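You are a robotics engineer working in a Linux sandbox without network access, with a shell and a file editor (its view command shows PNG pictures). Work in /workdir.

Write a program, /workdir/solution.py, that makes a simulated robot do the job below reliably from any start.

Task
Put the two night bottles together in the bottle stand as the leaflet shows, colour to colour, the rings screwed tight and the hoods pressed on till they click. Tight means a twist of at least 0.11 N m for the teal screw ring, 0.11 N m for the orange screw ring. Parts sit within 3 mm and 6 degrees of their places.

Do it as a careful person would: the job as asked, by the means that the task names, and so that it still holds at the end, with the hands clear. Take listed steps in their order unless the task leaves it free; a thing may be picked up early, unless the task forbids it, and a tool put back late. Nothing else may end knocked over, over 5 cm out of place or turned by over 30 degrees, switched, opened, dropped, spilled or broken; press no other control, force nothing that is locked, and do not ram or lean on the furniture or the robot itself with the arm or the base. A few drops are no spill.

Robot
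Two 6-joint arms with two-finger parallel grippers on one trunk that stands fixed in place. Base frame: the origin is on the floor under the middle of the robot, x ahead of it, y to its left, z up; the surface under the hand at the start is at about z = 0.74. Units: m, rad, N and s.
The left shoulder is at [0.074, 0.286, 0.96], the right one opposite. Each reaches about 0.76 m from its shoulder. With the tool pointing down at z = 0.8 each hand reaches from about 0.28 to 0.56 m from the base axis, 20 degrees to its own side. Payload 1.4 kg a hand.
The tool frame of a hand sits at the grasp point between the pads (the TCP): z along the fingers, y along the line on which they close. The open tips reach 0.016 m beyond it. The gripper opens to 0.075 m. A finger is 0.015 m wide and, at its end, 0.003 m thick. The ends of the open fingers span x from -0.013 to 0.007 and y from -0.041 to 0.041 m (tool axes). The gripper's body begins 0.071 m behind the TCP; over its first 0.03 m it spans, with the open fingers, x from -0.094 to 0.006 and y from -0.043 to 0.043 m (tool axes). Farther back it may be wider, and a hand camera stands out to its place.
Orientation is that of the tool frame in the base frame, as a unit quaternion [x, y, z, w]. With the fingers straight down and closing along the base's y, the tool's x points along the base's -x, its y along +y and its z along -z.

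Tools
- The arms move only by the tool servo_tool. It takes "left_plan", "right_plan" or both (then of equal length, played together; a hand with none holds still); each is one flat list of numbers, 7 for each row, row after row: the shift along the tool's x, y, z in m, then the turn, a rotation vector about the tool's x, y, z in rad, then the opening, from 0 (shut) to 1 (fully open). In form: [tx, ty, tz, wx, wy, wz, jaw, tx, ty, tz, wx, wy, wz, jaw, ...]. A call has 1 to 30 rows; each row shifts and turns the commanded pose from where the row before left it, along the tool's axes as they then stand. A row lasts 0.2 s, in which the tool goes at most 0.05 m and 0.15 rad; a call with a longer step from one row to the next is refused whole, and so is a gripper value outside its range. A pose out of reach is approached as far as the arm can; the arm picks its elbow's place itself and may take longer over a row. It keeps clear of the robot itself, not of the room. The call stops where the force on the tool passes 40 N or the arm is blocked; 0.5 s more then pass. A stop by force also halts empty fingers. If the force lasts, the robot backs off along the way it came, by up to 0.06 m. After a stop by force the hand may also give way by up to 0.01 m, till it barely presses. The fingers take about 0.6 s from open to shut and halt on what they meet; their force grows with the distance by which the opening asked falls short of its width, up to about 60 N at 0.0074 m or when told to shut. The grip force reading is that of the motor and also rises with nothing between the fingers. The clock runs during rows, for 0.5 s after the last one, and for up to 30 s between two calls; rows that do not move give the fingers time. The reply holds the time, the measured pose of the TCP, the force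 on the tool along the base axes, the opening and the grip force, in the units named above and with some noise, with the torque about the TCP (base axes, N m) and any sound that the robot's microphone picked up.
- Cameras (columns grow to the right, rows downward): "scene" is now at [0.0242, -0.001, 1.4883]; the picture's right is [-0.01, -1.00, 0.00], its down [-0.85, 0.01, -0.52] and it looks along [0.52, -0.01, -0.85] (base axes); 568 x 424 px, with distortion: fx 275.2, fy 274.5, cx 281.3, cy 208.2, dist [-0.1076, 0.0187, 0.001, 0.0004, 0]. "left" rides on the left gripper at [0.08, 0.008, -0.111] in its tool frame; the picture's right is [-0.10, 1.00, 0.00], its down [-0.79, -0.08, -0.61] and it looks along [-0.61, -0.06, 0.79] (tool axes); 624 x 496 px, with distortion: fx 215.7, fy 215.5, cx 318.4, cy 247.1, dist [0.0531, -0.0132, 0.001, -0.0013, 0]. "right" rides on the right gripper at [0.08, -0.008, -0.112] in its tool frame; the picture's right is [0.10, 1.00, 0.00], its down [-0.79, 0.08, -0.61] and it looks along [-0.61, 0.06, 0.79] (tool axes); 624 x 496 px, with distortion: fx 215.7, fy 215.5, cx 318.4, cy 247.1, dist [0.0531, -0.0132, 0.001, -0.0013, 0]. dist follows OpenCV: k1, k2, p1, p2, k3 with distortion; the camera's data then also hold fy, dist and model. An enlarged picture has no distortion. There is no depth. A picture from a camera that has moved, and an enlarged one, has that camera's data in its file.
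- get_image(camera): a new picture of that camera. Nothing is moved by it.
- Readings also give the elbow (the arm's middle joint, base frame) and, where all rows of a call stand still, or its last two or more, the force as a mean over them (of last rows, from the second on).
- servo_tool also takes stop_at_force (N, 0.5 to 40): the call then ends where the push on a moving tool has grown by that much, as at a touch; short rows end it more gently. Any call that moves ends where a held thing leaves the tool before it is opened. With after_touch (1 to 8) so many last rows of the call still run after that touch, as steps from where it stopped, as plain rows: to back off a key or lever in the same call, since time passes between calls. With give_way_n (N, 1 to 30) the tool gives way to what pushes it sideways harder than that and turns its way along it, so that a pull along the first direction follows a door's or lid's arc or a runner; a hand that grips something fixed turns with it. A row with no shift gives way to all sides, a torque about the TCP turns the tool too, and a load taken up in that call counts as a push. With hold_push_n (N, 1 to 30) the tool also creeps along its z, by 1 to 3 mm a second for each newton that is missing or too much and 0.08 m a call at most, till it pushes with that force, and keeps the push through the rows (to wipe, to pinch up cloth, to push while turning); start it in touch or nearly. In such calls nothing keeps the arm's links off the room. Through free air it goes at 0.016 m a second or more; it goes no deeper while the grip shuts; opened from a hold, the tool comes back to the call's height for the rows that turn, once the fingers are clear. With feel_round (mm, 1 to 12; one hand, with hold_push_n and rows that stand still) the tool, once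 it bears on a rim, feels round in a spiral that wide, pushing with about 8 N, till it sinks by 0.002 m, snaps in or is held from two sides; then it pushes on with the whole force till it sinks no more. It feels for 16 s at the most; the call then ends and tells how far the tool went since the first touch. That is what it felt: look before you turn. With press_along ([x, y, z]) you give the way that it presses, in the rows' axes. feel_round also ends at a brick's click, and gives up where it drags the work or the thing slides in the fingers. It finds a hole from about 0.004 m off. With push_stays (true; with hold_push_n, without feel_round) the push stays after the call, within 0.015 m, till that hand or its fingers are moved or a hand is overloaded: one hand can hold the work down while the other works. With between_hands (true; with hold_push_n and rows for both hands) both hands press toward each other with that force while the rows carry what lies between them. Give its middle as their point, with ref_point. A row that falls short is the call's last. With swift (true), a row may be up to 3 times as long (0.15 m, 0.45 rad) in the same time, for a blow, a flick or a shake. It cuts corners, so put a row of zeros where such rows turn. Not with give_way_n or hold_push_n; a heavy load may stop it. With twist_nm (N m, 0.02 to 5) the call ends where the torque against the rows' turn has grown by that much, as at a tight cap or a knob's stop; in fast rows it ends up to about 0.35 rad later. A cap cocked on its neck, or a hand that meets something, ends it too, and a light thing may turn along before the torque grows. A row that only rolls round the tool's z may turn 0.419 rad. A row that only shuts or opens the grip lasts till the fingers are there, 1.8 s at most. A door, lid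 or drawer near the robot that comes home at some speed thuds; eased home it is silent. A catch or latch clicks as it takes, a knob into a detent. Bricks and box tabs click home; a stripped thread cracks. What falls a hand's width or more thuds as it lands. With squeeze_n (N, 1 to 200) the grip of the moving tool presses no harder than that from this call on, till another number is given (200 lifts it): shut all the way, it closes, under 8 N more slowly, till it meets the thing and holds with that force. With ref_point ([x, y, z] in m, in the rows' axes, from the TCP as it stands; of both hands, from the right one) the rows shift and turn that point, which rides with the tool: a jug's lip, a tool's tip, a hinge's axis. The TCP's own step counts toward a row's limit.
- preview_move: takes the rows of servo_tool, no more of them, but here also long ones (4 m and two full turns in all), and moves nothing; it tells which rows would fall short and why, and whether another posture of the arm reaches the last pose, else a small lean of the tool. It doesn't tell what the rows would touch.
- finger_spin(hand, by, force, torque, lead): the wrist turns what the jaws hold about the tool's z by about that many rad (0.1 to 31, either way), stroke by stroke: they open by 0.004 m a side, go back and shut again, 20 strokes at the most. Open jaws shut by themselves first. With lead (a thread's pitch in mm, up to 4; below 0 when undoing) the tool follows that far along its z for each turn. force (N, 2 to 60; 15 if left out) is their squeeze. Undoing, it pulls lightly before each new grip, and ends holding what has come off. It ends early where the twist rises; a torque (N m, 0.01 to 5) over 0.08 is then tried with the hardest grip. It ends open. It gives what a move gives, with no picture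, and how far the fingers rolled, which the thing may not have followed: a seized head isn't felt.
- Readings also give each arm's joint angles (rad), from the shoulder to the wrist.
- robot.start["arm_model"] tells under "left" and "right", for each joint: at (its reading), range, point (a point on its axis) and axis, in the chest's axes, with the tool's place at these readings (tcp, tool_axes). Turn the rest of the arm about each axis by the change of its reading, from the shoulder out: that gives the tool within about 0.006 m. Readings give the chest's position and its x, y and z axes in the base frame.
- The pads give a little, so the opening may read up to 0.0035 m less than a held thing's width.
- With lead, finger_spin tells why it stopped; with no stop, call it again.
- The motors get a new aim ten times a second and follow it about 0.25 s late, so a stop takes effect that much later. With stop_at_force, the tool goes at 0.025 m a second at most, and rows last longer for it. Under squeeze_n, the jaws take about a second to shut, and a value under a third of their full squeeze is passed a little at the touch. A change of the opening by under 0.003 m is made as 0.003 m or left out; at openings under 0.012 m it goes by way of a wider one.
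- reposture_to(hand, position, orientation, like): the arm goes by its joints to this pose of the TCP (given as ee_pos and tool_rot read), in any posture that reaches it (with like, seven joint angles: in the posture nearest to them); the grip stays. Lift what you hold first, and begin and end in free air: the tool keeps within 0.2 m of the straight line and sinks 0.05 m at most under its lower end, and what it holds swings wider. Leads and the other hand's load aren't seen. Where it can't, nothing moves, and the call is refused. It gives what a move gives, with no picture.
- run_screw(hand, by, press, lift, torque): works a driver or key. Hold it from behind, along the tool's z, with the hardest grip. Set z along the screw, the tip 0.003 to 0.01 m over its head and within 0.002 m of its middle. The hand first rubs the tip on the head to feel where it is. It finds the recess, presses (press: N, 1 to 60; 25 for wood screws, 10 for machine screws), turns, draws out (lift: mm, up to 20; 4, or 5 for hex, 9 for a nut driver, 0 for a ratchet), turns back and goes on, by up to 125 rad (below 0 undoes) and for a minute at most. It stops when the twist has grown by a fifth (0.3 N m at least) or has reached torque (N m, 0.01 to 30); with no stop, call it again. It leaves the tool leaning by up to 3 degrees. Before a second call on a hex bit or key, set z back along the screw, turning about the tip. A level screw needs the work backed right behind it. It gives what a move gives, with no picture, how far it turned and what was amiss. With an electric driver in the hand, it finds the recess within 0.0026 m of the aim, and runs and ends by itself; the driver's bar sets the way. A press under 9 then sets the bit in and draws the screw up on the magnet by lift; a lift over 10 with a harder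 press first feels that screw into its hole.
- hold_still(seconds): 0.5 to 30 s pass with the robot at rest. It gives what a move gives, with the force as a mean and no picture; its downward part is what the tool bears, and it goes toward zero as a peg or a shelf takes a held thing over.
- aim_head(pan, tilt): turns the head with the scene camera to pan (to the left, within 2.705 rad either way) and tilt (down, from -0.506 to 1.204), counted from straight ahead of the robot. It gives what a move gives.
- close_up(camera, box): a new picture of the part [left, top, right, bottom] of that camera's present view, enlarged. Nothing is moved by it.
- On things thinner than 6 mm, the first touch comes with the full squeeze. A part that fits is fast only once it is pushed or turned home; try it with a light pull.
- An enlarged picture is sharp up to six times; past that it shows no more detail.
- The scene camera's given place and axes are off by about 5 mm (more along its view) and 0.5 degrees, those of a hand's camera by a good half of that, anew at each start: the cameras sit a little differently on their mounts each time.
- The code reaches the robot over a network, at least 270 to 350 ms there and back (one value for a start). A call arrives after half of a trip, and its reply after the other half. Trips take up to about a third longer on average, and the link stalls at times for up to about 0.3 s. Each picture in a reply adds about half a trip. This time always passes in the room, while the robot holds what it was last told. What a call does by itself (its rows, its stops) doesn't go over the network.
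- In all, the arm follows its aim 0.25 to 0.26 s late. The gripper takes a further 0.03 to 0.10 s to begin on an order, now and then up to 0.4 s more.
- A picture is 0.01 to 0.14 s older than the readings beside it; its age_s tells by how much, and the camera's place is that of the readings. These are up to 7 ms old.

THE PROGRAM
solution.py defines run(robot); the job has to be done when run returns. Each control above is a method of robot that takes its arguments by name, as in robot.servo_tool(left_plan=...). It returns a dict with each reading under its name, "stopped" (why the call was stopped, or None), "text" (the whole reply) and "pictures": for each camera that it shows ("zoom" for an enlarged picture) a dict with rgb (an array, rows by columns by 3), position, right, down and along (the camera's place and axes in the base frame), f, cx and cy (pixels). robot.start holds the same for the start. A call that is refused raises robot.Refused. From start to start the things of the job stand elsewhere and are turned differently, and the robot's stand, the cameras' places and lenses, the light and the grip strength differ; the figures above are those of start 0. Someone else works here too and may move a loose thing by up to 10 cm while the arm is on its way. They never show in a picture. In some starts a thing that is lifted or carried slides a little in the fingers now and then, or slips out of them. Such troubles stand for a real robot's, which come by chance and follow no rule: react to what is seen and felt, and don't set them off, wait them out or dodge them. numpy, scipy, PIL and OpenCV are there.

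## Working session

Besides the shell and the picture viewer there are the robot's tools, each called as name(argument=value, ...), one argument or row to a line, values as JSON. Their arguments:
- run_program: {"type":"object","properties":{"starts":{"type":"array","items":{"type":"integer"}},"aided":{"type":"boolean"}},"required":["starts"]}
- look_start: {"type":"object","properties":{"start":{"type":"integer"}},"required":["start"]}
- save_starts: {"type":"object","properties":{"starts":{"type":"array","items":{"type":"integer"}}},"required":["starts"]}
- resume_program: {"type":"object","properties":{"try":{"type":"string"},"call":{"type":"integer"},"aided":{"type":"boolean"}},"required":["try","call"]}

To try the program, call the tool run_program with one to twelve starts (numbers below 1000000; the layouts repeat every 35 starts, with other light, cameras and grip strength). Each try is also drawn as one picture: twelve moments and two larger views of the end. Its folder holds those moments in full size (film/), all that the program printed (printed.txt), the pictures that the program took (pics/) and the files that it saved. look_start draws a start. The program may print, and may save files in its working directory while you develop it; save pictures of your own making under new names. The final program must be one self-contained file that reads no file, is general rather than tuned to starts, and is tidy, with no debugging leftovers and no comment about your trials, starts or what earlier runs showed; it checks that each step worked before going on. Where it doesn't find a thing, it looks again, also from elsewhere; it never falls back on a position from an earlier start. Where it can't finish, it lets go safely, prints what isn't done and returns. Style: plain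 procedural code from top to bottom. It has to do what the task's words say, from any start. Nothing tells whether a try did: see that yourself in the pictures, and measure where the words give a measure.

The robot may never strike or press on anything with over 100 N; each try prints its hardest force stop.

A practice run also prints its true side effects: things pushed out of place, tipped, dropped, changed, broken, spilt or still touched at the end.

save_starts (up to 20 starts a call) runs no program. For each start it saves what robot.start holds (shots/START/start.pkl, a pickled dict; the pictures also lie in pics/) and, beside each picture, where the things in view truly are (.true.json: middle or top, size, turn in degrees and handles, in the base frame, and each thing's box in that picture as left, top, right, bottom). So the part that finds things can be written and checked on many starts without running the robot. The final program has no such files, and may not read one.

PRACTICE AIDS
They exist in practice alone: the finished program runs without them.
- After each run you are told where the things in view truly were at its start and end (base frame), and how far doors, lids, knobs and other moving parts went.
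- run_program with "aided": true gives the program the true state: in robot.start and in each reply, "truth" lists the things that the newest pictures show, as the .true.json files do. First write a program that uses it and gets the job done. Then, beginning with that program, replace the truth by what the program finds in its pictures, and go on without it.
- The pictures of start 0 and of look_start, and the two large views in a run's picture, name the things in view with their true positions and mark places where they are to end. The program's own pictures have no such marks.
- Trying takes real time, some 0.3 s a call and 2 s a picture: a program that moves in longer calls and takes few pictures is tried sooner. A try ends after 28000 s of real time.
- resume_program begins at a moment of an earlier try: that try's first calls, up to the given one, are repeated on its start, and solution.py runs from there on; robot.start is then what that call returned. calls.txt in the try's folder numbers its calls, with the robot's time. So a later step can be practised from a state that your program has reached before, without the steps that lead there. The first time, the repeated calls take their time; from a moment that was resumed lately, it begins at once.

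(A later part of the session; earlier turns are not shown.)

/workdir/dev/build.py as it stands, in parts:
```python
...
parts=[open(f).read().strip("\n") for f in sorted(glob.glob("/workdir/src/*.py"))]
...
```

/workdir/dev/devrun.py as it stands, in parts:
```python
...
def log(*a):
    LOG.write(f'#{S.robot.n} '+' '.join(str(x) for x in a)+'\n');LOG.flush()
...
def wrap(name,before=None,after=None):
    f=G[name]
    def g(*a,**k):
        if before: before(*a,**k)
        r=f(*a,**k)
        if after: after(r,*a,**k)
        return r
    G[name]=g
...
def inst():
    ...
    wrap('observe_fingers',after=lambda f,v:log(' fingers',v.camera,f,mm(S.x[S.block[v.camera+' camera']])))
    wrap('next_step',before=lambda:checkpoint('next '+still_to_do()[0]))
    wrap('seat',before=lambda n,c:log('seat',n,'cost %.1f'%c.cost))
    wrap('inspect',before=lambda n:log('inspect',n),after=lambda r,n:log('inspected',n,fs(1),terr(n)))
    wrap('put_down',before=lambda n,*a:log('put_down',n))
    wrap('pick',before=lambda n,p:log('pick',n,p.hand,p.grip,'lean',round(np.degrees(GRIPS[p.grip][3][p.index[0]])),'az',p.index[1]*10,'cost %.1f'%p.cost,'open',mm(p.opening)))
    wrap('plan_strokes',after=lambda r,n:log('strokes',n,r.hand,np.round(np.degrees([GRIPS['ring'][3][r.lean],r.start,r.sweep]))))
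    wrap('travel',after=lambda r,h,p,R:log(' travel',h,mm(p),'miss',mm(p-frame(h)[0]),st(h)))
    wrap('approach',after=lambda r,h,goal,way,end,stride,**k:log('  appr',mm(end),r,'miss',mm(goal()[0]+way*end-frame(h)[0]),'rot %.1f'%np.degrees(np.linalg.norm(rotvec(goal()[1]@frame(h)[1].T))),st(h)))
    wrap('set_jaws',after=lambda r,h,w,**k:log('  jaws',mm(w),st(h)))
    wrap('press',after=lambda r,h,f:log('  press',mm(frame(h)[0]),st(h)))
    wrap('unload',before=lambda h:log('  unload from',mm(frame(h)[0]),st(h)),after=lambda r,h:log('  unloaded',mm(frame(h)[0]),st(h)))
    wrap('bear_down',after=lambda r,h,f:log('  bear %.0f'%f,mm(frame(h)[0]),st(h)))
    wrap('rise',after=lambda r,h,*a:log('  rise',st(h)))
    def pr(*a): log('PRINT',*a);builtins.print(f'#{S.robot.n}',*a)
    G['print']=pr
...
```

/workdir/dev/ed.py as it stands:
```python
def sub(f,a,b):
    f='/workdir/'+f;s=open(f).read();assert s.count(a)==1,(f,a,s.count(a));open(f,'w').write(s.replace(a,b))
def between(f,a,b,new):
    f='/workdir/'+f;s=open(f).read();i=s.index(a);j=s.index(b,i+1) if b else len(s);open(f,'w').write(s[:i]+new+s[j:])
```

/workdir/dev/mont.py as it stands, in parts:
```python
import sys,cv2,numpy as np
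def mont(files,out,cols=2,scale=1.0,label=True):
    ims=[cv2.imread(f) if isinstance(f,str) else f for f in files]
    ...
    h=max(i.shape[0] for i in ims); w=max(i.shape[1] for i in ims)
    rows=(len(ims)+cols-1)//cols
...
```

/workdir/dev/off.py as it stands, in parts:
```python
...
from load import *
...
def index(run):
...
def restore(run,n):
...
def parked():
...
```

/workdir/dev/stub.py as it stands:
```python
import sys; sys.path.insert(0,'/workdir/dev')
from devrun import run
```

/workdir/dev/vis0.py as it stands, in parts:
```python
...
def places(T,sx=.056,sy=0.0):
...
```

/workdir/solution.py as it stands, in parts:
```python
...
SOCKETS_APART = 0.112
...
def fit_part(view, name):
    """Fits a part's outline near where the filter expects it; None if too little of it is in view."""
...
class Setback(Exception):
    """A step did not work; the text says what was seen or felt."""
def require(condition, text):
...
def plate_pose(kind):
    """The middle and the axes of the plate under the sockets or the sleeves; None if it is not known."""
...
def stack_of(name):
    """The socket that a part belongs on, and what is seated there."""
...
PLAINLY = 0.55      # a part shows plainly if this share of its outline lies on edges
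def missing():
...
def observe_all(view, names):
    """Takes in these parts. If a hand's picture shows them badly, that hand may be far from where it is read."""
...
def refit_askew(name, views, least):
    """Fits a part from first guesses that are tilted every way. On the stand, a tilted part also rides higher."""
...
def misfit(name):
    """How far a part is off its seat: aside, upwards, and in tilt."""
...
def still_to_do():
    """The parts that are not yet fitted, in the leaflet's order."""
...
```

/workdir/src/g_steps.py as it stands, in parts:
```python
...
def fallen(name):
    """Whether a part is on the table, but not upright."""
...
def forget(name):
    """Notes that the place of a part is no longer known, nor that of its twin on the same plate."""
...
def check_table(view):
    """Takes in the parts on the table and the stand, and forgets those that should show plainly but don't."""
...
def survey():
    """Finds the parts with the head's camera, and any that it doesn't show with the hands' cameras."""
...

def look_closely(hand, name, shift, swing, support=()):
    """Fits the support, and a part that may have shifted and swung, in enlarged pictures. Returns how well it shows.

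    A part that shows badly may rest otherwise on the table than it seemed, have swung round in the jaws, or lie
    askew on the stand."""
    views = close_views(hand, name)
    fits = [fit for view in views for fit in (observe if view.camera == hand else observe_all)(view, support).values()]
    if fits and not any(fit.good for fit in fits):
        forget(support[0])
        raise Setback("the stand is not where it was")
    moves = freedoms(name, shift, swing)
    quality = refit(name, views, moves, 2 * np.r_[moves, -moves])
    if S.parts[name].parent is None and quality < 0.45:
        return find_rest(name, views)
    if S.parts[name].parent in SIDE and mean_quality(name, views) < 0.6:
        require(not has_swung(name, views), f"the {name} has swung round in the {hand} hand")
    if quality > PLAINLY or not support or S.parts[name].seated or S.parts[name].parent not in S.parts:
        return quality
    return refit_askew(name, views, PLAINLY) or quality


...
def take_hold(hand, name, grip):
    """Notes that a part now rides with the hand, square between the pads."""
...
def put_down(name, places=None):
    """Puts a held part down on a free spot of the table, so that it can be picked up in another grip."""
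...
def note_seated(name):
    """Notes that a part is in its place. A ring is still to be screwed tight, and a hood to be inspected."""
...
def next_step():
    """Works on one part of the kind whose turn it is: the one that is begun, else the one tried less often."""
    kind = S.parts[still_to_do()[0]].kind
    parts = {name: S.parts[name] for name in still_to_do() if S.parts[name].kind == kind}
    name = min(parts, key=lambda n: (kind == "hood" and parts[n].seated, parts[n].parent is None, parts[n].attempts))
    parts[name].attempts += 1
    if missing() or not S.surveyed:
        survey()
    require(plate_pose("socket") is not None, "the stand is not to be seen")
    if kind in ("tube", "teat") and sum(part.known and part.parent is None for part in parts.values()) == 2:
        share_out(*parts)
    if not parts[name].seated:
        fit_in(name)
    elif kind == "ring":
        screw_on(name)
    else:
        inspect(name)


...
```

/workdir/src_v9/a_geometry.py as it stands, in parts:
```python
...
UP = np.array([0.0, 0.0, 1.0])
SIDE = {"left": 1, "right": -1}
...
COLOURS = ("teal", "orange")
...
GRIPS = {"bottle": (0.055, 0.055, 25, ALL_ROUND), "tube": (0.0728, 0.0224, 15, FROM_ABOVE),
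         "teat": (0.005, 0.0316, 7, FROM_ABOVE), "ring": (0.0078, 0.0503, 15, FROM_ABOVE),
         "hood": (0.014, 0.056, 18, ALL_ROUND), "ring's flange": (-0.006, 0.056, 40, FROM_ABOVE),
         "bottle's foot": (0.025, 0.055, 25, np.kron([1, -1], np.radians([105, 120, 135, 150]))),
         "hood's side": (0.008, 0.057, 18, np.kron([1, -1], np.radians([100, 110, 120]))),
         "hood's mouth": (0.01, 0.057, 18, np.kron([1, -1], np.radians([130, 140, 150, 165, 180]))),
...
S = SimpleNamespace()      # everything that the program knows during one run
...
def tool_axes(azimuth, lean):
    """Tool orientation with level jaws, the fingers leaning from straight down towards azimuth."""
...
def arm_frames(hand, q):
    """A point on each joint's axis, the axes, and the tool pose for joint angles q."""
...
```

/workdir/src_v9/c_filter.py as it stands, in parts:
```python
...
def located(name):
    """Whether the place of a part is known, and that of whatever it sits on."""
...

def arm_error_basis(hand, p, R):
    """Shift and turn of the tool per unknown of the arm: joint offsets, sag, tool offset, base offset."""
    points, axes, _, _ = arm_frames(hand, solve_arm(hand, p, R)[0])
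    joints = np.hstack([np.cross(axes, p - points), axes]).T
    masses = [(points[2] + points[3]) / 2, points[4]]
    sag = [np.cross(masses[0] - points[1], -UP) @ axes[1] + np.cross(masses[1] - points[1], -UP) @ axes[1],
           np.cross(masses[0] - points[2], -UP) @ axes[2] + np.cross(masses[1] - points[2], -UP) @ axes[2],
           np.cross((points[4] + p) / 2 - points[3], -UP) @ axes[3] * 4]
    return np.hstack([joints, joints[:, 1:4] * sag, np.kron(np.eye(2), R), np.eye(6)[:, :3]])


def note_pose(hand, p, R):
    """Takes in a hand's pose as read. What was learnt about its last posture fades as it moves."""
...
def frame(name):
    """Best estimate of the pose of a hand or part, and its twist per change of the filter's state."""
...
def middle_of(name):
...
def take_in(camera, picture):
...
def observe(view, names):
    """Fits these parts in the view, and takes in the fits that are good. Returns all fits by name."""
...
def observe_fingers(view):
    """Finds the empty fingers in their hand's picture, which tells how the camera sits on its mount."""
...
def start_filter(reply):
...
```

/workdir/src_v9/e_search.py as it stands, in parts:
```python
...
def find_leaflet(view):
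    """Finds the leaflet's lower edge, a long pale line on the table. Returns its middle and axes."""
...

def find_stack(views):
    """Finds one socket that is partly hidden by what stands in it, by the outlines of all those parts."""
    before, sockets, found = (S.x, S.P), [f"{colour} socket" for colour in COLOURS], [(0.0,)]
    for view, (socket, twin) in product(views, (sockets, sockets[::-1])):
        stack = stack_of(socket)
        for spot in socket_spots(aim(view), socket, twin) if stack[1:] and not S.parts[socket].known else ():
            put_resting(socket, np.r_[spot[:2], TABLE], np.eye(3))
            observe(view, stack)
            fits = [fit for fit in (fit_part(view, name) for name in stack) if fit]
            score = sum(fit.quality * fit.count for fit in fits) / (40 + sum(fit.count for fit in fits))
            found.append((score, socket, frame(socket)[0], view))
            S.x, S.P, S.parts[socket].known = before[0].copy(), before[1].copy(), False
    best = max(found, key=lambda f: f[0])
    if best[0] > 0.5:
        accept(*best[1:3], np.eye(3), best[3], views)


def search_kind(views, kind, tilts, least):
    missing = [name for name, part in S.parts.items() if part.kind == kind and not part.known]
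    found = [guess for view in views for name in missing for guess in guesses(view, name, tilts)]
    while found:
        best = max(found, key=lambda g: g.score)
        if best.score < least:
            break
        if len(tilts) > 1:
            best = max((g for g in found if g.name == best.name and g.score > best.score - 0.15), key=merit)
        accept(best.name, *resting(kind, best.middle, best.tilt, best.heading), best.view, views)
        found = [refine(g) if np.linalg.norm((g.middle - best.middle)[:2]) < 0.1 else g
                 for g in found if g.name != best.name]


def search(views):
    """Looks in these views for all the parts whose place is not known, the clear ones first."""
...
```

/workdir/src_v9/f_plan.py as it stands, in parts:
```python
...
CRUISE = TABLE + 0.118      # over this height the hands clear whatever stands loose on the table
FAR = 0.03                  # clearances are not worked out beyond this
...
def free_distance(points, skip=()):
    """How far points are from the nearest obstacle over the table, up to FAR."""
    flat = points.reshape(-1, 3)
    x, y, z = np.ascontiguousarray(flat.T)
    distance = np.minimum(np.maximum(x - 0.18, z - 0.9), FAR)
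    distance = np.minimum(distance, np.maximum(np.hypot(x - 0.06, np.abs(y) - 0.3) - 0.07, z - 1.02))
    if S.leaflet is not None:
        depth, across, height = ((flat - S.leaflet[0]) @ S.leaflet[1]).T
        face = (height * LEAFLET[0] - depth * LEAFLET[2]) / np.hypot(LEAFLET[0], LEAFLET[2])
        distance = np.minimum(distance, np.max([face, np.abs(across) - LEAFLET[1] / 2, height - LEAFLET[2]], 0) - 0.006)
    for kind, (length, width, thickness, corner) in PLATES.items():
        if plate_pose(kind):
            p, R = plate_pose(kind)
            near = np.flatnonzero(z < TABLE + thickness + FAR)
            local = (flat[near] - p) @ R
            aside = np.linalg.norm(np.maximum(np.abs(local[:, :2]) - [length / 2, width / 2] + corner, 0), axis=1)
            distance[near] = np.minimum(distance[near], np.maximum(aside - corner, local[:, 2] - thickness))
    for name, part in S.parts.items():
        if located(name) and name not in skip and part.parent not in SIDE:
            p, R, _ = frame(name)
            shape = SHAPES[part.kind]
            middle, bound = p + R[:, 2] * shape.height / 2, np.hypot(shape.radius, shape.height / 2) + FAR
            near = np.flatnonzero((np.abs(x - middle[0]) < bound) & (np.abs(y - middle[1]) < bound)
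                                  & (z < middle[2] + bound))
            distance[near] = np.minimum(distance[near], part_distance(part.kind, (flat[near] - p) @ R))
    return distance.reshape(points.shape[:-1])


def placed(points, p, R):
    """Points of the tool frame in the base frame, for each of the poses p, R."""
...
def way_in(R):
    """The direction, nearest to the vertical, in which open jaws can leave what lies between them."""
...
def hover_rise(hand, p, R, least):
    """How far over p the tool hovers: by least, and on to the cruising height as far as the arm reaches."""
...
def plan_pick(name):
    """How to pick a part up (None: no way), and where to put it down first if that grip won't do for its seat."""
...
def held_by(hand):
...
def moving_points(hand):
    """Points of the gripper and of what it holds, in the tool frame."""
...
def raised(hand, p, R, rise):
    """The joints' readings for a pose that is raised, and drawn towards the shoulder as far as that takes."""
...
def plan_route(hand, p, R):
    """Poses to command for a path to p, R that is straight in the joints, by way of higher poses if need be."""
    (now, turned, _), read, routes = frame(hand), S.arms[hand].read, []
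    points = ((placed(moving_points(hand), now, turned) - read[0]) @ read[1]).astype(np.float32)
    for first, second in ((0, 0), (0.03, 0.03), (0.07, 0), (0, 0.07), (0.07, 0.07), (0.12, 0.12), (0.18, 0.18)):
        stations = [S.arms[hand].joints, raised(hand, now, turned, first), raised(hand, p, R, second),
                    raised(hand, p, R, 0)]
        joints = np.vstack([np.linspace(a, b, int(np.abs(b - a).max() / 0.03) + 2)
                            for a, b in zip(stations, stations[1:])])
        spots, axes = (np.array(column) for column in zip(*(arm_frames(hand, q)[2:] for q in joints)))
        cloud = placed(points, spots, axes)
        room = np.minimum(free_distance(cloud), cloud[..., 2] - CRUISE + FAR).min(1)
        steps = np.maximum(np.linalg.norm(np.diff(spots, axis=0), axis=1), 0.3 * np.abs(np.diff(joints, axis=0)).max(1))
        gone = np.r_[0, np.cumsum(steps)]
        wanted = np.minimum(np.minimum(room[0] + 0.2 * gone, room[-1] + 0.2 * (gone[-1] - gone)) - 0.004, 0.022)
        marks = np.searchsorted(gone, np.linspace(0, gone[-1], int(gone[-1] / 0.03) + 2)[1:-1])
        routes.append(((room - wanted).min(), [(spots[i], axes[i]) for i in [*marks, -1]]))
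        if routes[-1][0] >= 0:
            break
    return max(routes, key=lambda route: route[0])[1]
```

```bash
cd /workdir/dev && cat > c236.py <<'EOF'
from load import *
import load
from mont import mont
RUN='/workdir/runs/056_start236/pics/'
def P(name):
    p=json.load(open(RUN+name+'.json'));p['rgb']=cv2.imread(RUN+name+'.png')[...,::-1].copy();return p
def setup():
    st=pickle.load(open('/workdir/shots/236/start.pkl','rb'));start_filter(st)
    for h in SIDE: note_pose(h,np.array([0.25,0.5*SIDE[h],1.0]),tool_axes(0,0))
    S.whole['scene']=take_in('scene',P('009_scene'));S.leaflet=find_leaflet(S.whole['scene'])
    search([take_in('scene',P(f'{k:03d}_zoom')) for k in (10,11,12)])
    for c in COLOURS:
        note_seated(f'{c} bottle')
    if not fallen('orange tube'): 
        a,b='teal tube','orange tube';S.block[a], S.block[b], S.parts[a].R, S.parts[b].R = S.block[b], S.block[a], S.parts[b].R, S.parts[a].R
    note_seated('teal tube')
    for k in (243,244,245): check_table(take_in('scene',P(f'{k:03d}_zoom')))
    check_table(take_in('left',P('247_left')))
    for k in (249,253,256): observe(take_in('left',P(f'{k:03d}_zoom')),['orange tube'])
if __name__=='__main__':
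    setup()
    for n in S.parts:
        if located(n): print(n,np.round(middle_of(n),3),np.round(frame(n)[1][:,2],2))
    plan,stops=plan_pick('orange tube');print(plan,np.degrees(GRIPS[plan.grip][3][plan.index[0]]))
    for k in ('247_left','256_zoom','270_left'):
        take_in('left',P(k));p,R,_=frame('left');print(k,np.round(p,3),np.round(R[:,2],2),np.round(R[:,0],2),np.round(S.arms['left'].joints,2))
EOF
python c236.py
```

```text
teal socket [0.512 0.164 0.758] [ 0. -0.  1.]
teal bottle [0.512 0.164 0.802] [-0. -0.  1.]
teal tube [0.512 0.164 0.825] [-0. -0.  1.]
teal teat [ 0.388 -0.138  0.759] [-0. -0.  1.]
teal ring [0.363 0.16  0.748] [-0. -0.  1.]
teal hood [0.493 0.298 0.767] [ 0. -0.  1.]
teal sleeve [0.644 0.12  0.777] [-0. -0.  1.]
orange socket [0.512 0.052 0.758] [ 0. -0.  1.]
orange bottle [0.512 0.052 0.802] [ 0. -0.  1.]
orange tube [0.593 0.107 0.754] [-0.14  0.96  0.23]
orange teat [0.405 0.421 0.759] [-0.  0.  1.]
orange ring [ 0.635 -0.172  0.749] [-0.  0.  1.]
orange hood [ 0.528 -0.072  0.767] [ 0. -0.  1.]
orange sleeve [0.636 0.187 0.777] [ 0. -0.  1.]
namespace(cost=np.float64(11.040387347019141), hand='left', grip="tube's stem", opening=0.0206, index=(np.int64(3), np.int64(28))) -45.0
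247_left [0.593 0.103 0.813] [ 0.1  -0.52 -0.85] [-0.14  0.84 -0.53] [ 0.29  1.19  0.66  1.    1.07 -1.08]
256_zoom [0.589 0.102 0.769] [ 0.06 -0.52 -0.85] [-0.13  0.84 -0.53] [ 0.29  1.25  0.7   0.93  1.06 -1.11]
270_left [ 0.297 -0.003  0.877] [-0.26 -0.46 -0.85] [ 0.41  0.74 -0.53] [ 0.79  0.38  1.79  0.79  1.03 -1.28]
```

```bash
cd /workdir/dev && cat > c236b.py <<'EOF'
from c236 import *
setup()
take_in('left',P('270_left'));pe,Re,_=frame('left')
take_in('left',P('256_zoom'));p,R,_=frame('left');rp,rR=S.arms['left'].read
S.reply=dict(S.reply);S.reply['left_opening']=0.0115
note_pose('left',rp-way_in(R)*0.008,rR);take_hold('left','orange tube',"tube's stem")
h=hover_rise('left',*frame('left')[:2],0.04);print('hover',h)
p,R,_=frame('left')
for z in np.linspace(0,h,8):
    cl=placed(moving_points('left'),p+UP*z,R);d=free_distance(cl);print('rise %.3f room %.4f'%(z,d.min()),np.round(moving_points('left')[d.argmin()],3),np.round(cl[d.argmin()],3))
note_pose('left',S.arms['left'].read[0]+UP*h,rR)
hand='left';p,R=pe,Re
(now, turned, _), read = frame(hand), S.arms[hand].read
points = ((placed(moving_points(hand), now, turned) - read[0]) @ read[1]).astype(np.float32)
for first, second in ((0, 0), (0.03, 0.03), (0.07, 0), (0, 0.07), (0.07, 0.07), (0.12, 0.12), (0.18, 0.18)):
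    stations = [S.arms[hand].joints, raised(hand, now, turned, first), raised(hand, p, R, second), raised(hand, p, R, 0)]
    joints = np.vstack([np.linspace(a, b, int(np.abs(b - a).max() / 0.03) + 2) for a, b in zip(stations, stations[1:])])
    spots, axes = (np.array(column) for column in zip(*(arm_frames(hand, q)[2:] for q in joints)))
    cloud = placed(points, spots, axes)
    fd=free_distance(cloud)
    room = np.minimum(fd, cloud[..., 2] - CRUISE + FAR).min(1)
    steps = np.maximum(np.linalg.norm(np.diff(spots, axis=0), axis=1), 0.3 * np.abs(np.diff(joints, axis=0)).max(1))
    gone = np.r_[0, np.cumsum(steps)]
    wanted = np.minimum(np.minimum(room[0] + 0.2 * gone, room[-1] + 0.2 * (gone[-1] - gone)) - 0.004, 0.022)
    i=fd.min(1).argmin()
    print(first,second,'score %.4f'%(room-wanted).min(),'min free %.4f'%fd.min(),'at',np.round(spots[i],3),np.round(cloud[i,fd[i].argmin()],3),'room0 %.4f'%room[0],'st1',np.round(arm_frames(hand,stations[1])[2],3))
EOF
python c236b.py
```

```text
hover 0.04
rise 0.000 room 0.0064 [ 0.036 -0.018 -0.01 ] [0.565 0.134 0.75 ]
rise 0.006 room 0.0061 [ 0.006 -0.044 -0.102] [0.537 0.153 0.851]
rise 0.011 room 0.0065 [ 0.006 -0.044 -0.102] [0.537 0.153 0.856]
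rise 0.017 room 0.0104 [ 0.006 -0.044 -0.102] [0.537 0.153 0.862]
rise 0.023 room 0.0113 [ 0.006 -0.044 -0.087] [0.538 0.145 0.855]
rise 0.029 room 0.0133 [ 0.006 -0.044 -0.087] [0.538 0.145 0.861]
rise 0.034 room 0.0166 [ 0.006 -0.044 -0.087] [0.538 0.145 0.866]
rise 0.040 room 0.0181 [ 0.006 -0.044 -0.072] [0.539 0.137 0.859]
0 0 score 0.0035 min free -0.0205 at [0.517 0.032 0.839] [0.514 0.052 0.828] room0 -0.0463 st1 [0.587 0.093 0.805]
0.03 0.03 score 0.0040 min free -0.0113 at [0.523 0.048 0.862] [0.52  0.052 0.841] room0 -0.0463 st1 [0.578 0.097 0.835]
0.07 0 score 0.0040 min free 0.0050 at [0.525 0.071 0.88 ] [0.529 0.063 0.857] room0 -0.0463 st1 [0.559 0.104 0.875]
0 0.07 score 0.0040 min free -0.0103 at [0.523 0.037 0.858] [0.516 0.044 0.842] room0 -0.0463 st1 [0.587 0.093 0.805]
0.07 0.07 score 0.0040 min free 0.0119 at [0.559 0.104 0.875] [0.537 0.145 0.86 ] room0 -0.0463 st1 [0.559 0.104 0.875]
0.12 0.12 score 0.0040 min free 0.0181 at [0.587 0.093 0.805] [0.539 0.137 0.859] room0 -0.0463 st1 [0.549 0.108 0.925]
0.18 0.18 score 0.0040 min free 0.0181 at [0.587 0.093 0.805] [0.539 0.137 0.859] room0 -0.0463 st1 [0.521 0.119 0.985]
```

```bash
cd /workdir && python - <<'EOF'
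import re,glob,collections
tot=0;bad=[]
for f in sorted(glob.glob('/workdir/runs/0[45]*/log.txt')):
    for l in open(f):
        if ' look ' in l and 'soc:' in l and 'bottle' not in l.split(':')[0]:
            b=re.findall(r'[to]bot:([\d.]+)/(\d+)(!?)',l)
            if b:
                tot+=1
                if all(x[2] for x in b): bad.append((f.split('/')[-2],l[:150].strip()))
print(tot,len(bad))
for b in bad[:40]: print(b)
EOF
```

```text
963 12
('042_start106', '#790  look 0 teal hood tsoc:0.86/0 tbot:0.17/7! trin:0.15/1! thoo:0.13/6! | tsoc:0.77/2 tbot:0.34/4! trin:0.14/0! thoo:0.11/8! x [0.3, -0.1, 94.7] [0.')
('042_start106', '#829  look 0.718562874251497 orange hood osoc:0.86/0 obot:0.12/0! otea:0.20/4! orin:0.25/1! ohoo:0.72/2 | orin:0.26/1! ohoo:0.68/1 x [10.5, -0.0, 30.8')
('042_start106', '#837  look 0.7786655772987592 orange hood osoc:0.91/0 obot:0.13/0! orin:0.22/2! otea:0.43/3 ohoo:0.78/2 | orin:0.21/5! ohoo:0.69/1 x [10.4, -0.0, 30.9')
('042_start106', '#852  look 0.5382840325151238 orange hood osoc:0.84/0 obot:0.11/1! orin:0.16/3! ohoo:0.38/9 | orin:0.13/8! ohoo:0.54/3 x [6.9, 0.0, 32.6] [-0.2, -3.9]')
('042_start106', '#855  look 0.7380775926268233 orange hood osoc:0.84/0 obot:0.09/0! orin:0.29/8! ohoo:0.74/1 | orin:0.14/7! ohoo:0.53/0 x [4.0, 0.0, 33.2] [-0.1, -10.2')
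('042_start106', '#929  look 0.7717783994179811 orange hood osoc:0.76/0 obot:0.08/1! otea:0.20/0! orin:0.33/9! ohoo:0.77/0 | otea:0.13/0! orin:0.16/3! ohoo:0.66/1 x [9.')
('042_start106', '#936  look 0.7627118644067796 orange hood osoc:0.77/0 obot:0.11/1! orin:0.40/2! otea:0.52/3 ohoo:0.76/1 | orin:0.17/10! ohoo:0.65/0 x [9.6, 0.0, 30.6]')
('042_start106', '#1004  look 0.7260008151502064 orange hood osoc:0.82/0 obot:0.16/0! otea:0.00/0! orin:0.18/5! ohoo:0.73/3 | otea:0.14/1! orin:0.11/0! ohoo:0.63/0 x [1')
('042_start106', '#1011  look 0.7379896462073836 orange hood osoc:0.88/0 obot:0.17/1! orin:0.16/1! ohoo:0.74/2 | orin:0.11/12! ohoo:0.60/0 x [10.0, 0.2, 31.1] [-0.1, 5.')
('042_start106', '#1021  look 0.75 orange hood osoc:0.88/0 obot:0.15/0! orin:0.33/15! ohoo:0.75/1 | obot:0.18/11! orin:0.07/0! ohoo:0.65/0 x [9.9, 0.2, 31.2] [-0.1, 5.6')
('042_start107', '#558  look 0.32137250784155924 orange teat osoc:0.87/0 obot:0.09/0! otub:0.36/2! otea:0.11/2! | obot:0.25/8! otub:0.25/3! otea:0.32/0 x [-0.5, 2.4, 95')
('042_start133', '#499  look 0 orange ring osoc:0.86/0 obot:0.08/2! otea:0.15/1! orin:0.11/2! | osoc:0.66/8 obot:0.25/2! otea:0.05/0! orin:0.07/0! x [0.0, 0.0, 95.5] [0')
```

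```bash
cd /workdir && cat > /tmp/e4.py <<'EOF'
import sys;sys.path.insert(0,'/workdir/dev')
from ed import *
sub('src/f_plan.py','''    """Poses to command for a path to p, R that is straight in the joints, by way of higher poses if need be."""
''','''    """Poses to command for a path to p, R that is straight in the joints, by way of higher poses if need be.

    The distance from obstacles and the height are judged apart; each may be small only near an end where it is."""
''')
sub('src/f_plan.py','''        room = np.minimum(free_distance(cloud), cloud[..., 2] - CRUISE + FAR).min(1)
''','''        room = np.stack([free_distance(cloud), cloud[..., 2] - CRUISE + FAR], -1).min(1)
''')
sub('src/f_plan.py','''        wanted = np.minimum(np.minimum(room[0] + 0.2 * gone, room[-1] + 0.2 * (gone[-1] - gone)) - 0.004, 0.022)
''','''        slope = 0.2 * gone[:, None]
        wanted = np.minimum(np.minimum(room[0] + slope, room[-1] + slope[-1] - slope) - 0.004, 0.022)
''')
sub('src/f_plan.py','''        if located(name) and name not in skip and part.parent not in SIDE:
''','''        if located(name) and name not in skip and not carried(name):
''')
sub('src/c_filter.py','''def arm_error_basis(''','''def carried(name):
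    """Whether a part is in a hand, or sits on one that is."""
    return name in SIDE or (name in S.parts and carried(S.parts[name].parent))


def arm_error_basis(''')
sub('src/g_steps.py','''    fits = [fit for view in views for fit in (observe if view.camera == hand else observe_all)(view, support).values()]
    if fits and not any(fit.good for fit in fits):
        forget(support[0])
        raise Setback("the stand is not where it was")
    moves =''','''    check_stack(hand, views, support)
    moves =''')
sub('src/g_steps.py','''def look_closely(''','''def check_stack(hand, views, stack):
    """Takes in a socket and what is seated on it, and checks that the socket and its bottle are in their places.

    A bottle that is not is to be seated anew while it has no ring on, and its teat may have fallen off."""
    fits = [item for view in views for item in (observe if view.camera == hand else observe_all)(view, stack).items()]
    if fits and not any(fit.good for _, fit in fits):
        forget(stack[0])
        raise Setback("the stand is not where it was")
    shown = [fit.good for name, fit in fits if S.parts[name].kind == "bottle" and (fit.good or fit.share > 0.3)]
    if shown and not any(shown):
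        bottle, teat, ring = (S.parts[f"{S.parts[stack[0]].colour} {kind}"] for kind in ("bottle", "teat", "ring"))
        if not ring.seated:
            bottle.seated = bottle.done = teat.seated = teat.done = False
        raise Setback(f"the {stack[1]} no longer stands right in its socket")


def look_closely(''')
sub('src/g_steps.py','''    require(plate_pose("socket") is not None, "the stand is not to be seen")
''','''    require(plate_pose("socket") is not None, "the stand is not to be seen")
    for hand in SIDE:
        if held_by(hand) not in (None, name):
            put_down(held_by(hand))
            survey()
''')
EOF
python /tmp/e4.py && python dev/build.py && cp dev/solution_v9.py solution.py && cd dev && cat > c236c.py <<'EOF'
from c236 import *
setup()
take_in('left',P('270_left'));pe,Re,_=frame('left')
take_in('left',P('256_zoom'));p,R,_=frame('left');rp,rR=S.arms['left'].read
S.reply=dict(S.reply);S.reply['left_opening']=0.0115
note_pose('left',rp-way_in(R)*0.008,rR);take_hold('left','orange tube',"tube's stem")
note_pose('left',S.arms['left'].read[0]+UP*0.04,rR)
t=time.time();route=plan_route('left',pe,Re);print(time.time()-t)
(now, turned, _), read = frame('left'), S.arms['left'].read
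points = ((placed(moving_points('left'), now, turned) - read[0]) @ read[1]).astype(np.float32)
for p,R in route: print(np.round(p,3),'%.4f'%free_distance(placed(points,p,R)).min())
# state for a resumed try
setup();forget('orange tube');S.surveyed=False
for h in SIDE:
    note_pose(h,np.array([0.25,0.5*SIDE[h],1.0]),tool_axes(0,0))
    observe_fingers(take_in(h,P('003_zoom' if h=='left' else '006_zoom')))
d={k:v for k,v in S.__dict__.items() if k not in('robot','whole')}
d['reply']={k:v for k,v in d['reply'].items() if k!='pictures'}
d['whole']={c:SimpleNamespace(**{k:x for k,x in v.__dict__.items() if k not in('rgb','gx','gy','maps','free','off_plates')}) for c,v in S.whole.items()}
pickle.dump(d,open('/workdir/runs/056_start236/state_249.pkl','wb'))
json.dump({"236":["056_start236",249,{"n":249,"exec":"S.surveyed=False","until":"orange tube"}]},open('/workdir/dev/resume.json','w'))
EOF
python c236c.py
```

```text
2053 120
0.13641762733459473
[0.579 0.097 0.843] 0.0257
[0.572 0.1   0.868] 0.0240
[0.564 0.103 0.892] 0.0265
[0.55  0.108 0.928] 0.0300
[0.539 0.112 0.951] 0.0300
[0.527 0.117 0.974] 0.0300
[0.51  0.109 0.99 ] 0.0300
[0.488 0.091 1.001] 0.0300
[0.464 0.075 1.011] 0.0300
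[0.439 0.062 1.02 ] 0.0300
[0.414 0.05  1.028] 0.0300
[0.388 0.041 1.036] 0.0300
[0.348 0.03  1.045] 0.0300
[0.322 0.026 1.051] 0.0300
[0.295 0.024 1.056] 0.0300
[0.269 0.025 1.059] 0.0300
[0.277 0.016 1.037] 0.0300
[0.285 0.006 1.006] 0.0300
[0.29  0.001 0.982] 0.0300
[ 0.293 -0.004  0.958] 0.0300
[ 0.295 -0.007  0.926] 0.0300
[ 0.295 -0.008  0.903] 0.0300
[ 0.294 -0.008  0.879] 0.0300
```

```bash
cd /workdir && python - <<'EOF'
import sys;sys.path.insert(0,'/workdir/dev')
from ed import *
sub('dev/devrun.py',"    wrap('approach',","""    def routed(r,hand,p,R):
        (now,turned,_),read=frame(hand),S.arms[hand].read
        pts=((placed(moving_points(hand),now,turned)-read[0])@read[1]).astype(np.float32)
        d=[free_distance(placed(pts,a,b)).min() for a,b in [read,*r]]
        log(' route',hand,'n',len(r),'top %.3f'%max(a[2] for a,b in r),'clear start %.1f min %.1f end %.1f'%(1e3*d[0],1e3*min(d),1e3*d[-1]))
    wrap('plan_route',after=routed)
    wrap('approach',""")
EOF
cp dev/stub.py solution.py
```

```text
(no output)
```

resume_program(
  try="056_start236",
  call=249,
  aided=true,
)

```text
start 236: the program ran to its end; ended at 1436 s after 205 calls; force stops 0; side effects: none; picture: runs/058_start236/film.png
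truly, at the start (base frame, m): bottle stand middle [0.504, 0.1, 0.758], turned -90.0 degrees; teal wide bottle middle [0.391, -0.006, 0.79], turned 83.0 degrees; vent tube middle [0.592, 0.1, 0.754], turned 59.0 degrees; wide teat middle [0.403, 0.415, 0.759], turned -148.0 degrees; orange wide bottle middle [0.44, -0.273, 0.79], turned -38.0 degrees; vent tube middle [0.666, 0.269, 0.779], turned -13.0 degrees; wide teat middle [0.385, -0.147, 0.759], turned 116.0 degrees; teal screw ring middle [0.36, 0.153, 0.748], turned -22.0 degrees; teal bottle hood middle [0.495, 0.293, 0.767], turned -17.0 degrees; orange screw ring middle [0.633, -0.181, 0.748], turned -41.0 degrees; orange bottle hood middle [0.528, -0.081, 0.767], turned 126.0 degrees
truly, at the end (base frame, m): bottle stand middle [0.488, 0.092, 0.758], turned -101.0 degrees; teal wide bottle middle [0.504, 0.146, 0.802], turned 92.0 degrees; vent tube middle [0.291, -0.007, 0.754], turned 70.0 degrees; wide teat middle [0.403, 0.415, 0.759], turned -148.0 degrees; orange wide bottle middle [0.465, 0.024, 0.802], turned -43.0 degrees; vent tube middle [0.504, 0.146, 0.825], turned -44.0 degrees; wide teat middle [0.385, -0.147, 0.759], turned 116.0 degrees; teal screw ring middle [0.36, 0.153, 0.748], turned -22.0 degrees; teal bottle hood middle [0.495, 0.293, 0.767], turned -17.0 degrees; orange screw ring middle [0.633, -0.181, 0.748], turned -41.0 degrees; orange bottle hood middle [0.528, -0.081, 0.767], turned 126.0 degrees
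#301 the stand is not where it was
#319 the stand is not to be seen
#335 the stand is not to be seen
#351 the stand is not to be seen
#367 the stand is not to be seen
#383 the stand is not to be seen
#399 the stand is not to be seen
#415 the stand is not to be seen
#431 the stand is not to be seen
#454 Both bottles are put together.
```

```bash
cd /workdir && cp dev/solution_v9.py solution.py; ls runs | tail -4; grep -v "appr\|  rise\|unload\|bear" runs/058_start236/log.txt | cut -c1-230 | head -70
```

```text
056_start245
056_start246
056_start247
058_start236
#249 CHECKPOINT next orange tube t 543.1 cpu 1
#253  check scene trin:0.74/0 obot:0.21/1! tbot:0.23/0! osoc:0.27/0! tsoc:0.30/0! thoo:0.60/0 otea:0.81/0 tsle:0.79/1 osle:0.76/2 missing ['orange tube']
#253  check scene ttea:0.86/0 trin:0.74/0 obot:0.16/0! tbot:0.23/0! osoc:0.24/0! ohoo:0.83/0 tsoc:0.27/0! thoo:0.59/0 tsle:0.77/2 osle:0.65/0 orin:0.78/0 ttub:0.18/0! missing ['teal socket', 'orange socket', 'orange tube']
#253  check scene ttea:0.89/0 ohoo:0.83/0 orin:0.76/0 missing ['teal socket', 'orange socket', 'orange tube']
#253   found teal socket [506.1, 152.9, 758.0] tilt 0 
#253   found orange tube [302.0, -0.0, 754.0] tilt 75 true [299, -8, 754] t76 est-true [3.0, 8.0, 0.0]
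#253  search scene missing ['orange socket']
#254  check scene otub:0.93/0 ttea:0.70/2 missing ['orange socket']
#255  route left n 5 top 0.991 clear start 30.0 min 30.0 end 30.0
#256  travel left [330.0, 420.0, 970.0] miss [1.5, -0.7, 0.4] F [3.8, 1.5, 1.4] T [0.04, 0.09, 0.04] o 0.0751/0.0
#257  search left missing ['orange socket']
#257  route left n 9 top 0.975 clear start 30.0 min 30.0 end 30.0
#258  travel left [400.0, 200.0, 970.0] miss [2.7, -1.3, 0.4] F [-4.7, 1.3, -1.6] T [0.0, 0.04, -0.03] o 0.0751/0.1
#259  search left missing ['orange socket']
#259  route left n 6 top 0.976 clear start 30.0 min 30.0 end 30.0
#260  travel left [370.0, 30.0, 970.0] miss [-0.6, 3.8, -1.2] F [-4.6, 3.8, -2.4] T [-0.01, -0.02, -0.08] o 0.0751/0.1
#261  search left missing ['orange socket']
#261  route left n 6 top 0.980 clear start 30.0 min 30.0 end 30.0
#262  travel left [300.0, 100.0, 970.0] miss [1.0, -1.4, 0.9] F [2.6, -3.2, 1.4] T [0.07, -0.01, 0.02] o 0.0751/0.0
#263  search left missing ['orange socket']
#263  route left n 15 top 1.002 clear start 30.0 min 30.0 end 30.0
#264  travel left [250.0, 500.0, 1000.0] miss [-0.8, 0.3, 2.4] F [0.8, 0.5, -1.1] T [0.02, -0.04, 0.03] o 0.0751/0.1
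#265  route right n 5 top 0.996 clear start 30.0 min 30.0 end 30.0
#266  travel right [330.0, -420.0, 970.0] miss [3.3, -1.0, 0.9] F [3.7, -2.0, 1.4] T [0.02, 0.06, -0.07] o 0.0748/0.1
#267   found orange socket [635.0, -160.6, 758.0] tilt 0 
#267  search right missing []
#267  route right n 4 top 1.000 clear start 30.0 min 30.0 end 30.0
#268  travel right [250.0, -500.0, 1000.0] miss [-0.8, -0.3, 1.0] F [-2.6, 2.0, -1.6] T [0.02, -0.01, 0.06] o 0.0748/0.0
#268 pick orange tube right tube lean 78 az 60 cost 2.6 open 56.0
#268  route right n 22 top 0.995 clear start 30.0 min 30.0 end 30.0
#269  travel right [326.7, 31.2, 876.7] miss [1.0, 0.9, -3.6] F [-0.6, -0.6, 0.6] T [-0.04, 0.02, 0.06] o 0.0563/0.1
#270  check right otub:0.83/1 ttea:0.77/1 ohoo:0.63/1 trin:0.68/3 tsle:0.55/1 missing []
#277  look 0.7296874583954307 orange tube otub:0.73/0 x  [-0.4, -1.1] true [299, -8, 754] t76 est-true [2.6, 5.3, -2.8]
#281  look 0.8162791528938875 orange tube otub:0.82/0 x  [-0.4, -1.2] true [299, -8, 754] t76 est-true [2.5, 5.3, -2.7]
#285  look 0.7951267023844513 orange tube otub:0.80/0 x  [-0.4, -1.2] true [299, -8, 754] t76 est-true [2.5, 5.3, -2.6]
#294   jaws 0 F [-1.6, -2.6, 0.4] T [0.04, 0.0, 0.07] o 0.0212/12.7
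#295 seat orange tube cost 2.4
#295  route right n 24 top 1.014 clear start 30.0 min 17.0 end 17.0
#296  travel right [629.2, -164.0, 948.7] miss [0.1, -0.4, 0.1] F [0.2, 0.3, 1.9] T [-0.04, 0.04, -0.04] o 0.0212/12.7
#297  check right tsle:0.80/7 osle:0.39/1! missing []
#297  route left n 20 top 0.991 clear start 30.0 min 30.0 end 30.0
#298  travel left [508.8, 57.8, 940.0] miss [0.7, -1.2, -0.6] F [-0.8, 0.4, 1.8] T [0.09, -0.02, 0.0] o 0.0751/0.1
#299  check left tsle:0.79/5 ohoo:0.68/2 ttea:0.80/9 obot:0.14/2! osoc:0.33/0! orin:0.77/0 missing []
#299  watch True
#301 PRINT the stand is not where it was
#304 CHECKPOINT next orange tube t 714.9 cpu 67
#304  route left n 20 top 1.002 clear start 30.0 min 30.0 end 30.0
#305  travel left [250.0, 500.0, 1000.0] miss [-1.6, 1.8, -0.9] F [1.0, 0.5, -1.5] T [-0.01, -0.04, 0.03] o 0.0751/0.0
#305  route right n 23 top 1.027 clear start 30.0 min 30.0 end 30.0
#306  travel right [250.0, -500.0, 1000.0] miss [-2.5, -3.9, -1.8] F [-2.6, 3.0, -2.0] T [0.09, 0.01, -0.08] o 0.0212/12.1
#310  check scene trin:0.75/0 thoo:0.59/0 otea:0.83/0 tsle:0.83/1 osle:0.75/2 missing ['teal socket', 'orange socket']
#310  check scene ttea:0.85/0 trin:0.74/0 ohoo:0.82/0 thoo:0.61/0 tsle:0.73/1 osle:0.77/1 orin:0.78/0 missing ['teal socket', 'orange socket']
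#310  check scene ttea:0.86/0 ohoo:0.80/0 orin:0.73/0 missing ['teal socket', 'orange socket']
#310   found teal socket [505.4, 152.6, 758.0] tilt 0 
#310  search scene missing ['orange socket']
#310  route left n 4 top 0.994 clear start 30.0 min 30.0 end 30.0
#311  travel left [330.0, 420.0, 970.0] miss [2.3, -2.0, -1.2] F [3.8, 1.8, 1.5] T [0.01, 0.02, 0.04] o 0.0751/0.1
#312  search left missing ['orange socket']
#312  route left n 9 top 0.975 clear start 30.0 min 30.0 end 30.0
#313  travel left [400.0, 200.0, 970.0] miss [3.8, 0.8, 1.9] F [-4.5, 1.4, -1.7] T [0.01, 0.08, -0.05] o 0.0751/0.1
#314  search left missing ['orange socket']
#314  route left n 6 top 0.975 clear start 30.0 min 30.0 end 30.0
#315  travel left [370.0, 30.0, 970.0] miss [0.6, 1.6, -0.4] F [-4.5, 4.3, -2.6] T [0.01, 0.05, -0.06] o 0.0751/0.1
#316  search left missing ['orange socket']
#316  route left n 6 top 0.979 clear start 30.0 min 30.0 end 30.0
#317  travel left [300.0, 100.0, 970.0] miss [1.1, -3.4, -0.2] F [2.6, -3.0, 1.3] T [0.05, 0.03, 0.02] o 0.0751/0.0
#318  search left missing ['orange socket']
#318  route left n 15 top 1.002 clear start 30.0 min 30.0 end 30.0
#319  travel left [250.0, 500.0, 1000.0] miss [-2.2, 0.4, -3.3] F [-1.6, -1.4, -1.6] T [-0.01, -0.03, 0.05] o 0.0751/0.0
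#319 PRINT the stand is not to be seen
```

```bash
cd /workdir && cat > /tmp/e5.py <<'EOF'
import sys;sys.path.insert(0,'/workdir/dev')
from ed import *
sub('src/e_search.py','''    """Finds one socket that is partly hidden by what stands in it, by the outlines of all those parts."""
    before, sockets, found = (S.x, S.P), [f"{colour} socket" for colour in COLOURS], [(0.0,)]
''','''    """Finds one socket that is partly hidden by what stands in it, by the outlines of all those parts.

    Beside its twin, a socket's own outline will do, since its bottle may have been knocked askew."""
    before, sockets, found = (S.x, S.P), [f"{colour} socket" for colour in COLOURS], [(0.0,)]
''')
sub('src/e_search.py','''            fits = [fit for fit in (fit_part(view, name) for name in stack) if fit]
            score = sum(fit.quality * fit.count for fit in fits) / (40 + sum(fit.count for fit in fits))
''','''            fits = {name: fit for name in stack if (fit := fit_part(view, name))}
            score = sum(f.quality * f.count for f in fits.values()) / (40 + sum(f.count for f in fits.values()))
            if socket in fits and S.parts[twin].known and beside_twin(socket, frame(socket)[0]):
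                score = max(score, fits[socket].quality - 0.05)
''')
sub('src/e_search.py','''def find_stack(''','''def beside_twin(name, spot):
    """Whether this spot suits a part: for a socket, that takes the right distance from the other one if it is known."""
    twins = [f"{colour} socket" for colour in COLOURS if S.parts[name].kind == "socket"]
    return all(abs(np.linalg.norm((frame(twin)[0] - spot)[:2]) - SOCKETS_APART) < 0.02
               for twin in twins if twin != name and S.parts[twin].known)


def find_stack(''')
sub('src/e_search.py','''    while found:
        best = max(found, key=lambda g: g.score)
''','''    while found := [guess for guess in found if beside_twin(guess.name, guess.middle)]:
        best = max(found, key=lambda g: g.score)
''')
EOF
python /tmp/e5.py && python dev/build.py && cp solution.py dev/solution_v10.py && cp dev/solution_v9.py solution.py && cd dev && cat > c236d.py <<'EOF'
from off import *
import off
run='058_start236'
files=sorted((f for f in glob.glob(f'/workdir/runs/{run}/pics/*.json')),key=lambda f:int(os.path.basename(f).split('_')[0]))
print([os.path.basename(f)[:-5] for f in files[:12]])
def P(f):
    p=json.load(open(f));p['rgb']=cv2.imread(f[:-5]+'.png')[...,::-1].copy();return p
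restore(run,249);parked()
z=[f for f in files if 'zoom' in f][:3]
tiles=[take_in('scene',P(f)) for f in z]
for t in tiles: check_table(t)
print(missing());t=time.time();search(tiles);print(missing(),time.time()-t)
for n in('teal socket','orange socket'):
    if located(n): print(n,middle_of(n))
# the first look of the old try at the leaning bottle
if located('orange socket'):
    R='/workdir/runs/056_start236/pics/'
    views=[take_in('right',P(R+'320_zoom.json')),take_in('left',P(R+'321_zoom.json'))]
    try: check_stack('left',views,stack_of('orange tube'));print('no alarm')
    except Setback as e: print(e)
    print(still_to_do()[:2])
    views=[take_in('right',P(R+'331_zoom.json')),take_in('left',P(R+'332_zoom.json'))]
    observe_all(views[0],['orange socket'])
    q=refit_askew('orange bottle',views,PLAINLY);print('askew',q,misfit('orange bottle'))
    pl,stops=plan_pick('orange bottle');print(pl,bool(stops))
EOF
timeout 150 python c236d.py
```

```text
2064 120
['292_scene', '293_zoom', '294_zoom', '295_zoom', '296_zoom', '300_left', '302_left', '304_left', '307_left', '311_right', '314_right', '322_zoom']
['teal socket', 'orange socket', 'orange tube']
[] 16.00471019744873
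teal socket [0.5057 0.1529 0.758 ]
orange socket [0.4756 0.0389 0.758 ]
the orange bottle no longer stands right in its socket
['orange bottle', 'orange tube']
askew 0.6186087235998038 [ 0.0134 -0.0135  0.9641]
namespace(cost=np.float64(1.670315672837861), hand='left', grip='bottle', opening=0.075, index=(np.int64(5), np.int64(33))) False
```

```bash
cd /workdir/dev && cat > reg10.py <<'EOF'
from load import *
def P(f):
    p=json.load(open(f));p['rgb']=cv2.imread(f[:-5]+'.png')[...,::-1].copy();return p
for s in sys.argv[1:]:
    st=pickle.load(open('/workdir/shots/236/start.pkl','rb'));start_filter(st)
    for h in SIDE: note_pose(h,np.array([0.25,0.5*SIDE[h],1.0]),tool_axes(0,0))
    files=sorted(glob.glob(f'/workdir/runs/056_start{s}/pics/*.json'),key=lambda f:int(os.path.basename(f).split('_')[0]))[3:]
    i=next(k for k,f in enumerate(files) if 'scene' in f)
    S.leaflet=find_leaflet(take_in('scene',P(files[i])))
    search([take_in('scene',P(f)) for f in files[i+1:i+4]])
    print(s,'missing',missing(),'stand',plate_pose('socket') and np.round(plate_pose('socket')[0],3),flush=True)
EOF
(timeout 100 python reg10.py 237 238 239 240 & timeout 100 python reg10.py 243 244 245 246; wait); cd .. && cp dev/solution_v10.py solution.py && rm -rf src_v10 && cp -r src src_v10 && python -c "
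import re,ast
t=open('solution.py').read()
print([n.name for n in ast.parse(t).body if isinstance(n,ast.FunctionDef) and len(re.findall(r'\b'+n.name+r'\b',t))<2], max(map(len,t.split('\n'))))"
```

```text
237 missing [] stand [ 0.366 -0.095  0.74 ]
243 missing [] stand [0.415 0.044 0.74 ]
238 missing [] stand [0.315 0.098 0.74 ]
244 missing [] stand [0.432 0.068 0.74 ]
239 missing [] stand [0.416 0.031 0.74 ]
245 missing [] stand [0.375 0.022 0.74 ]
246 missing [] stand [0.377 0.071 0.74 ]
240 missing [] stand [0.509 0.001 0.74 ]
[] 120
```

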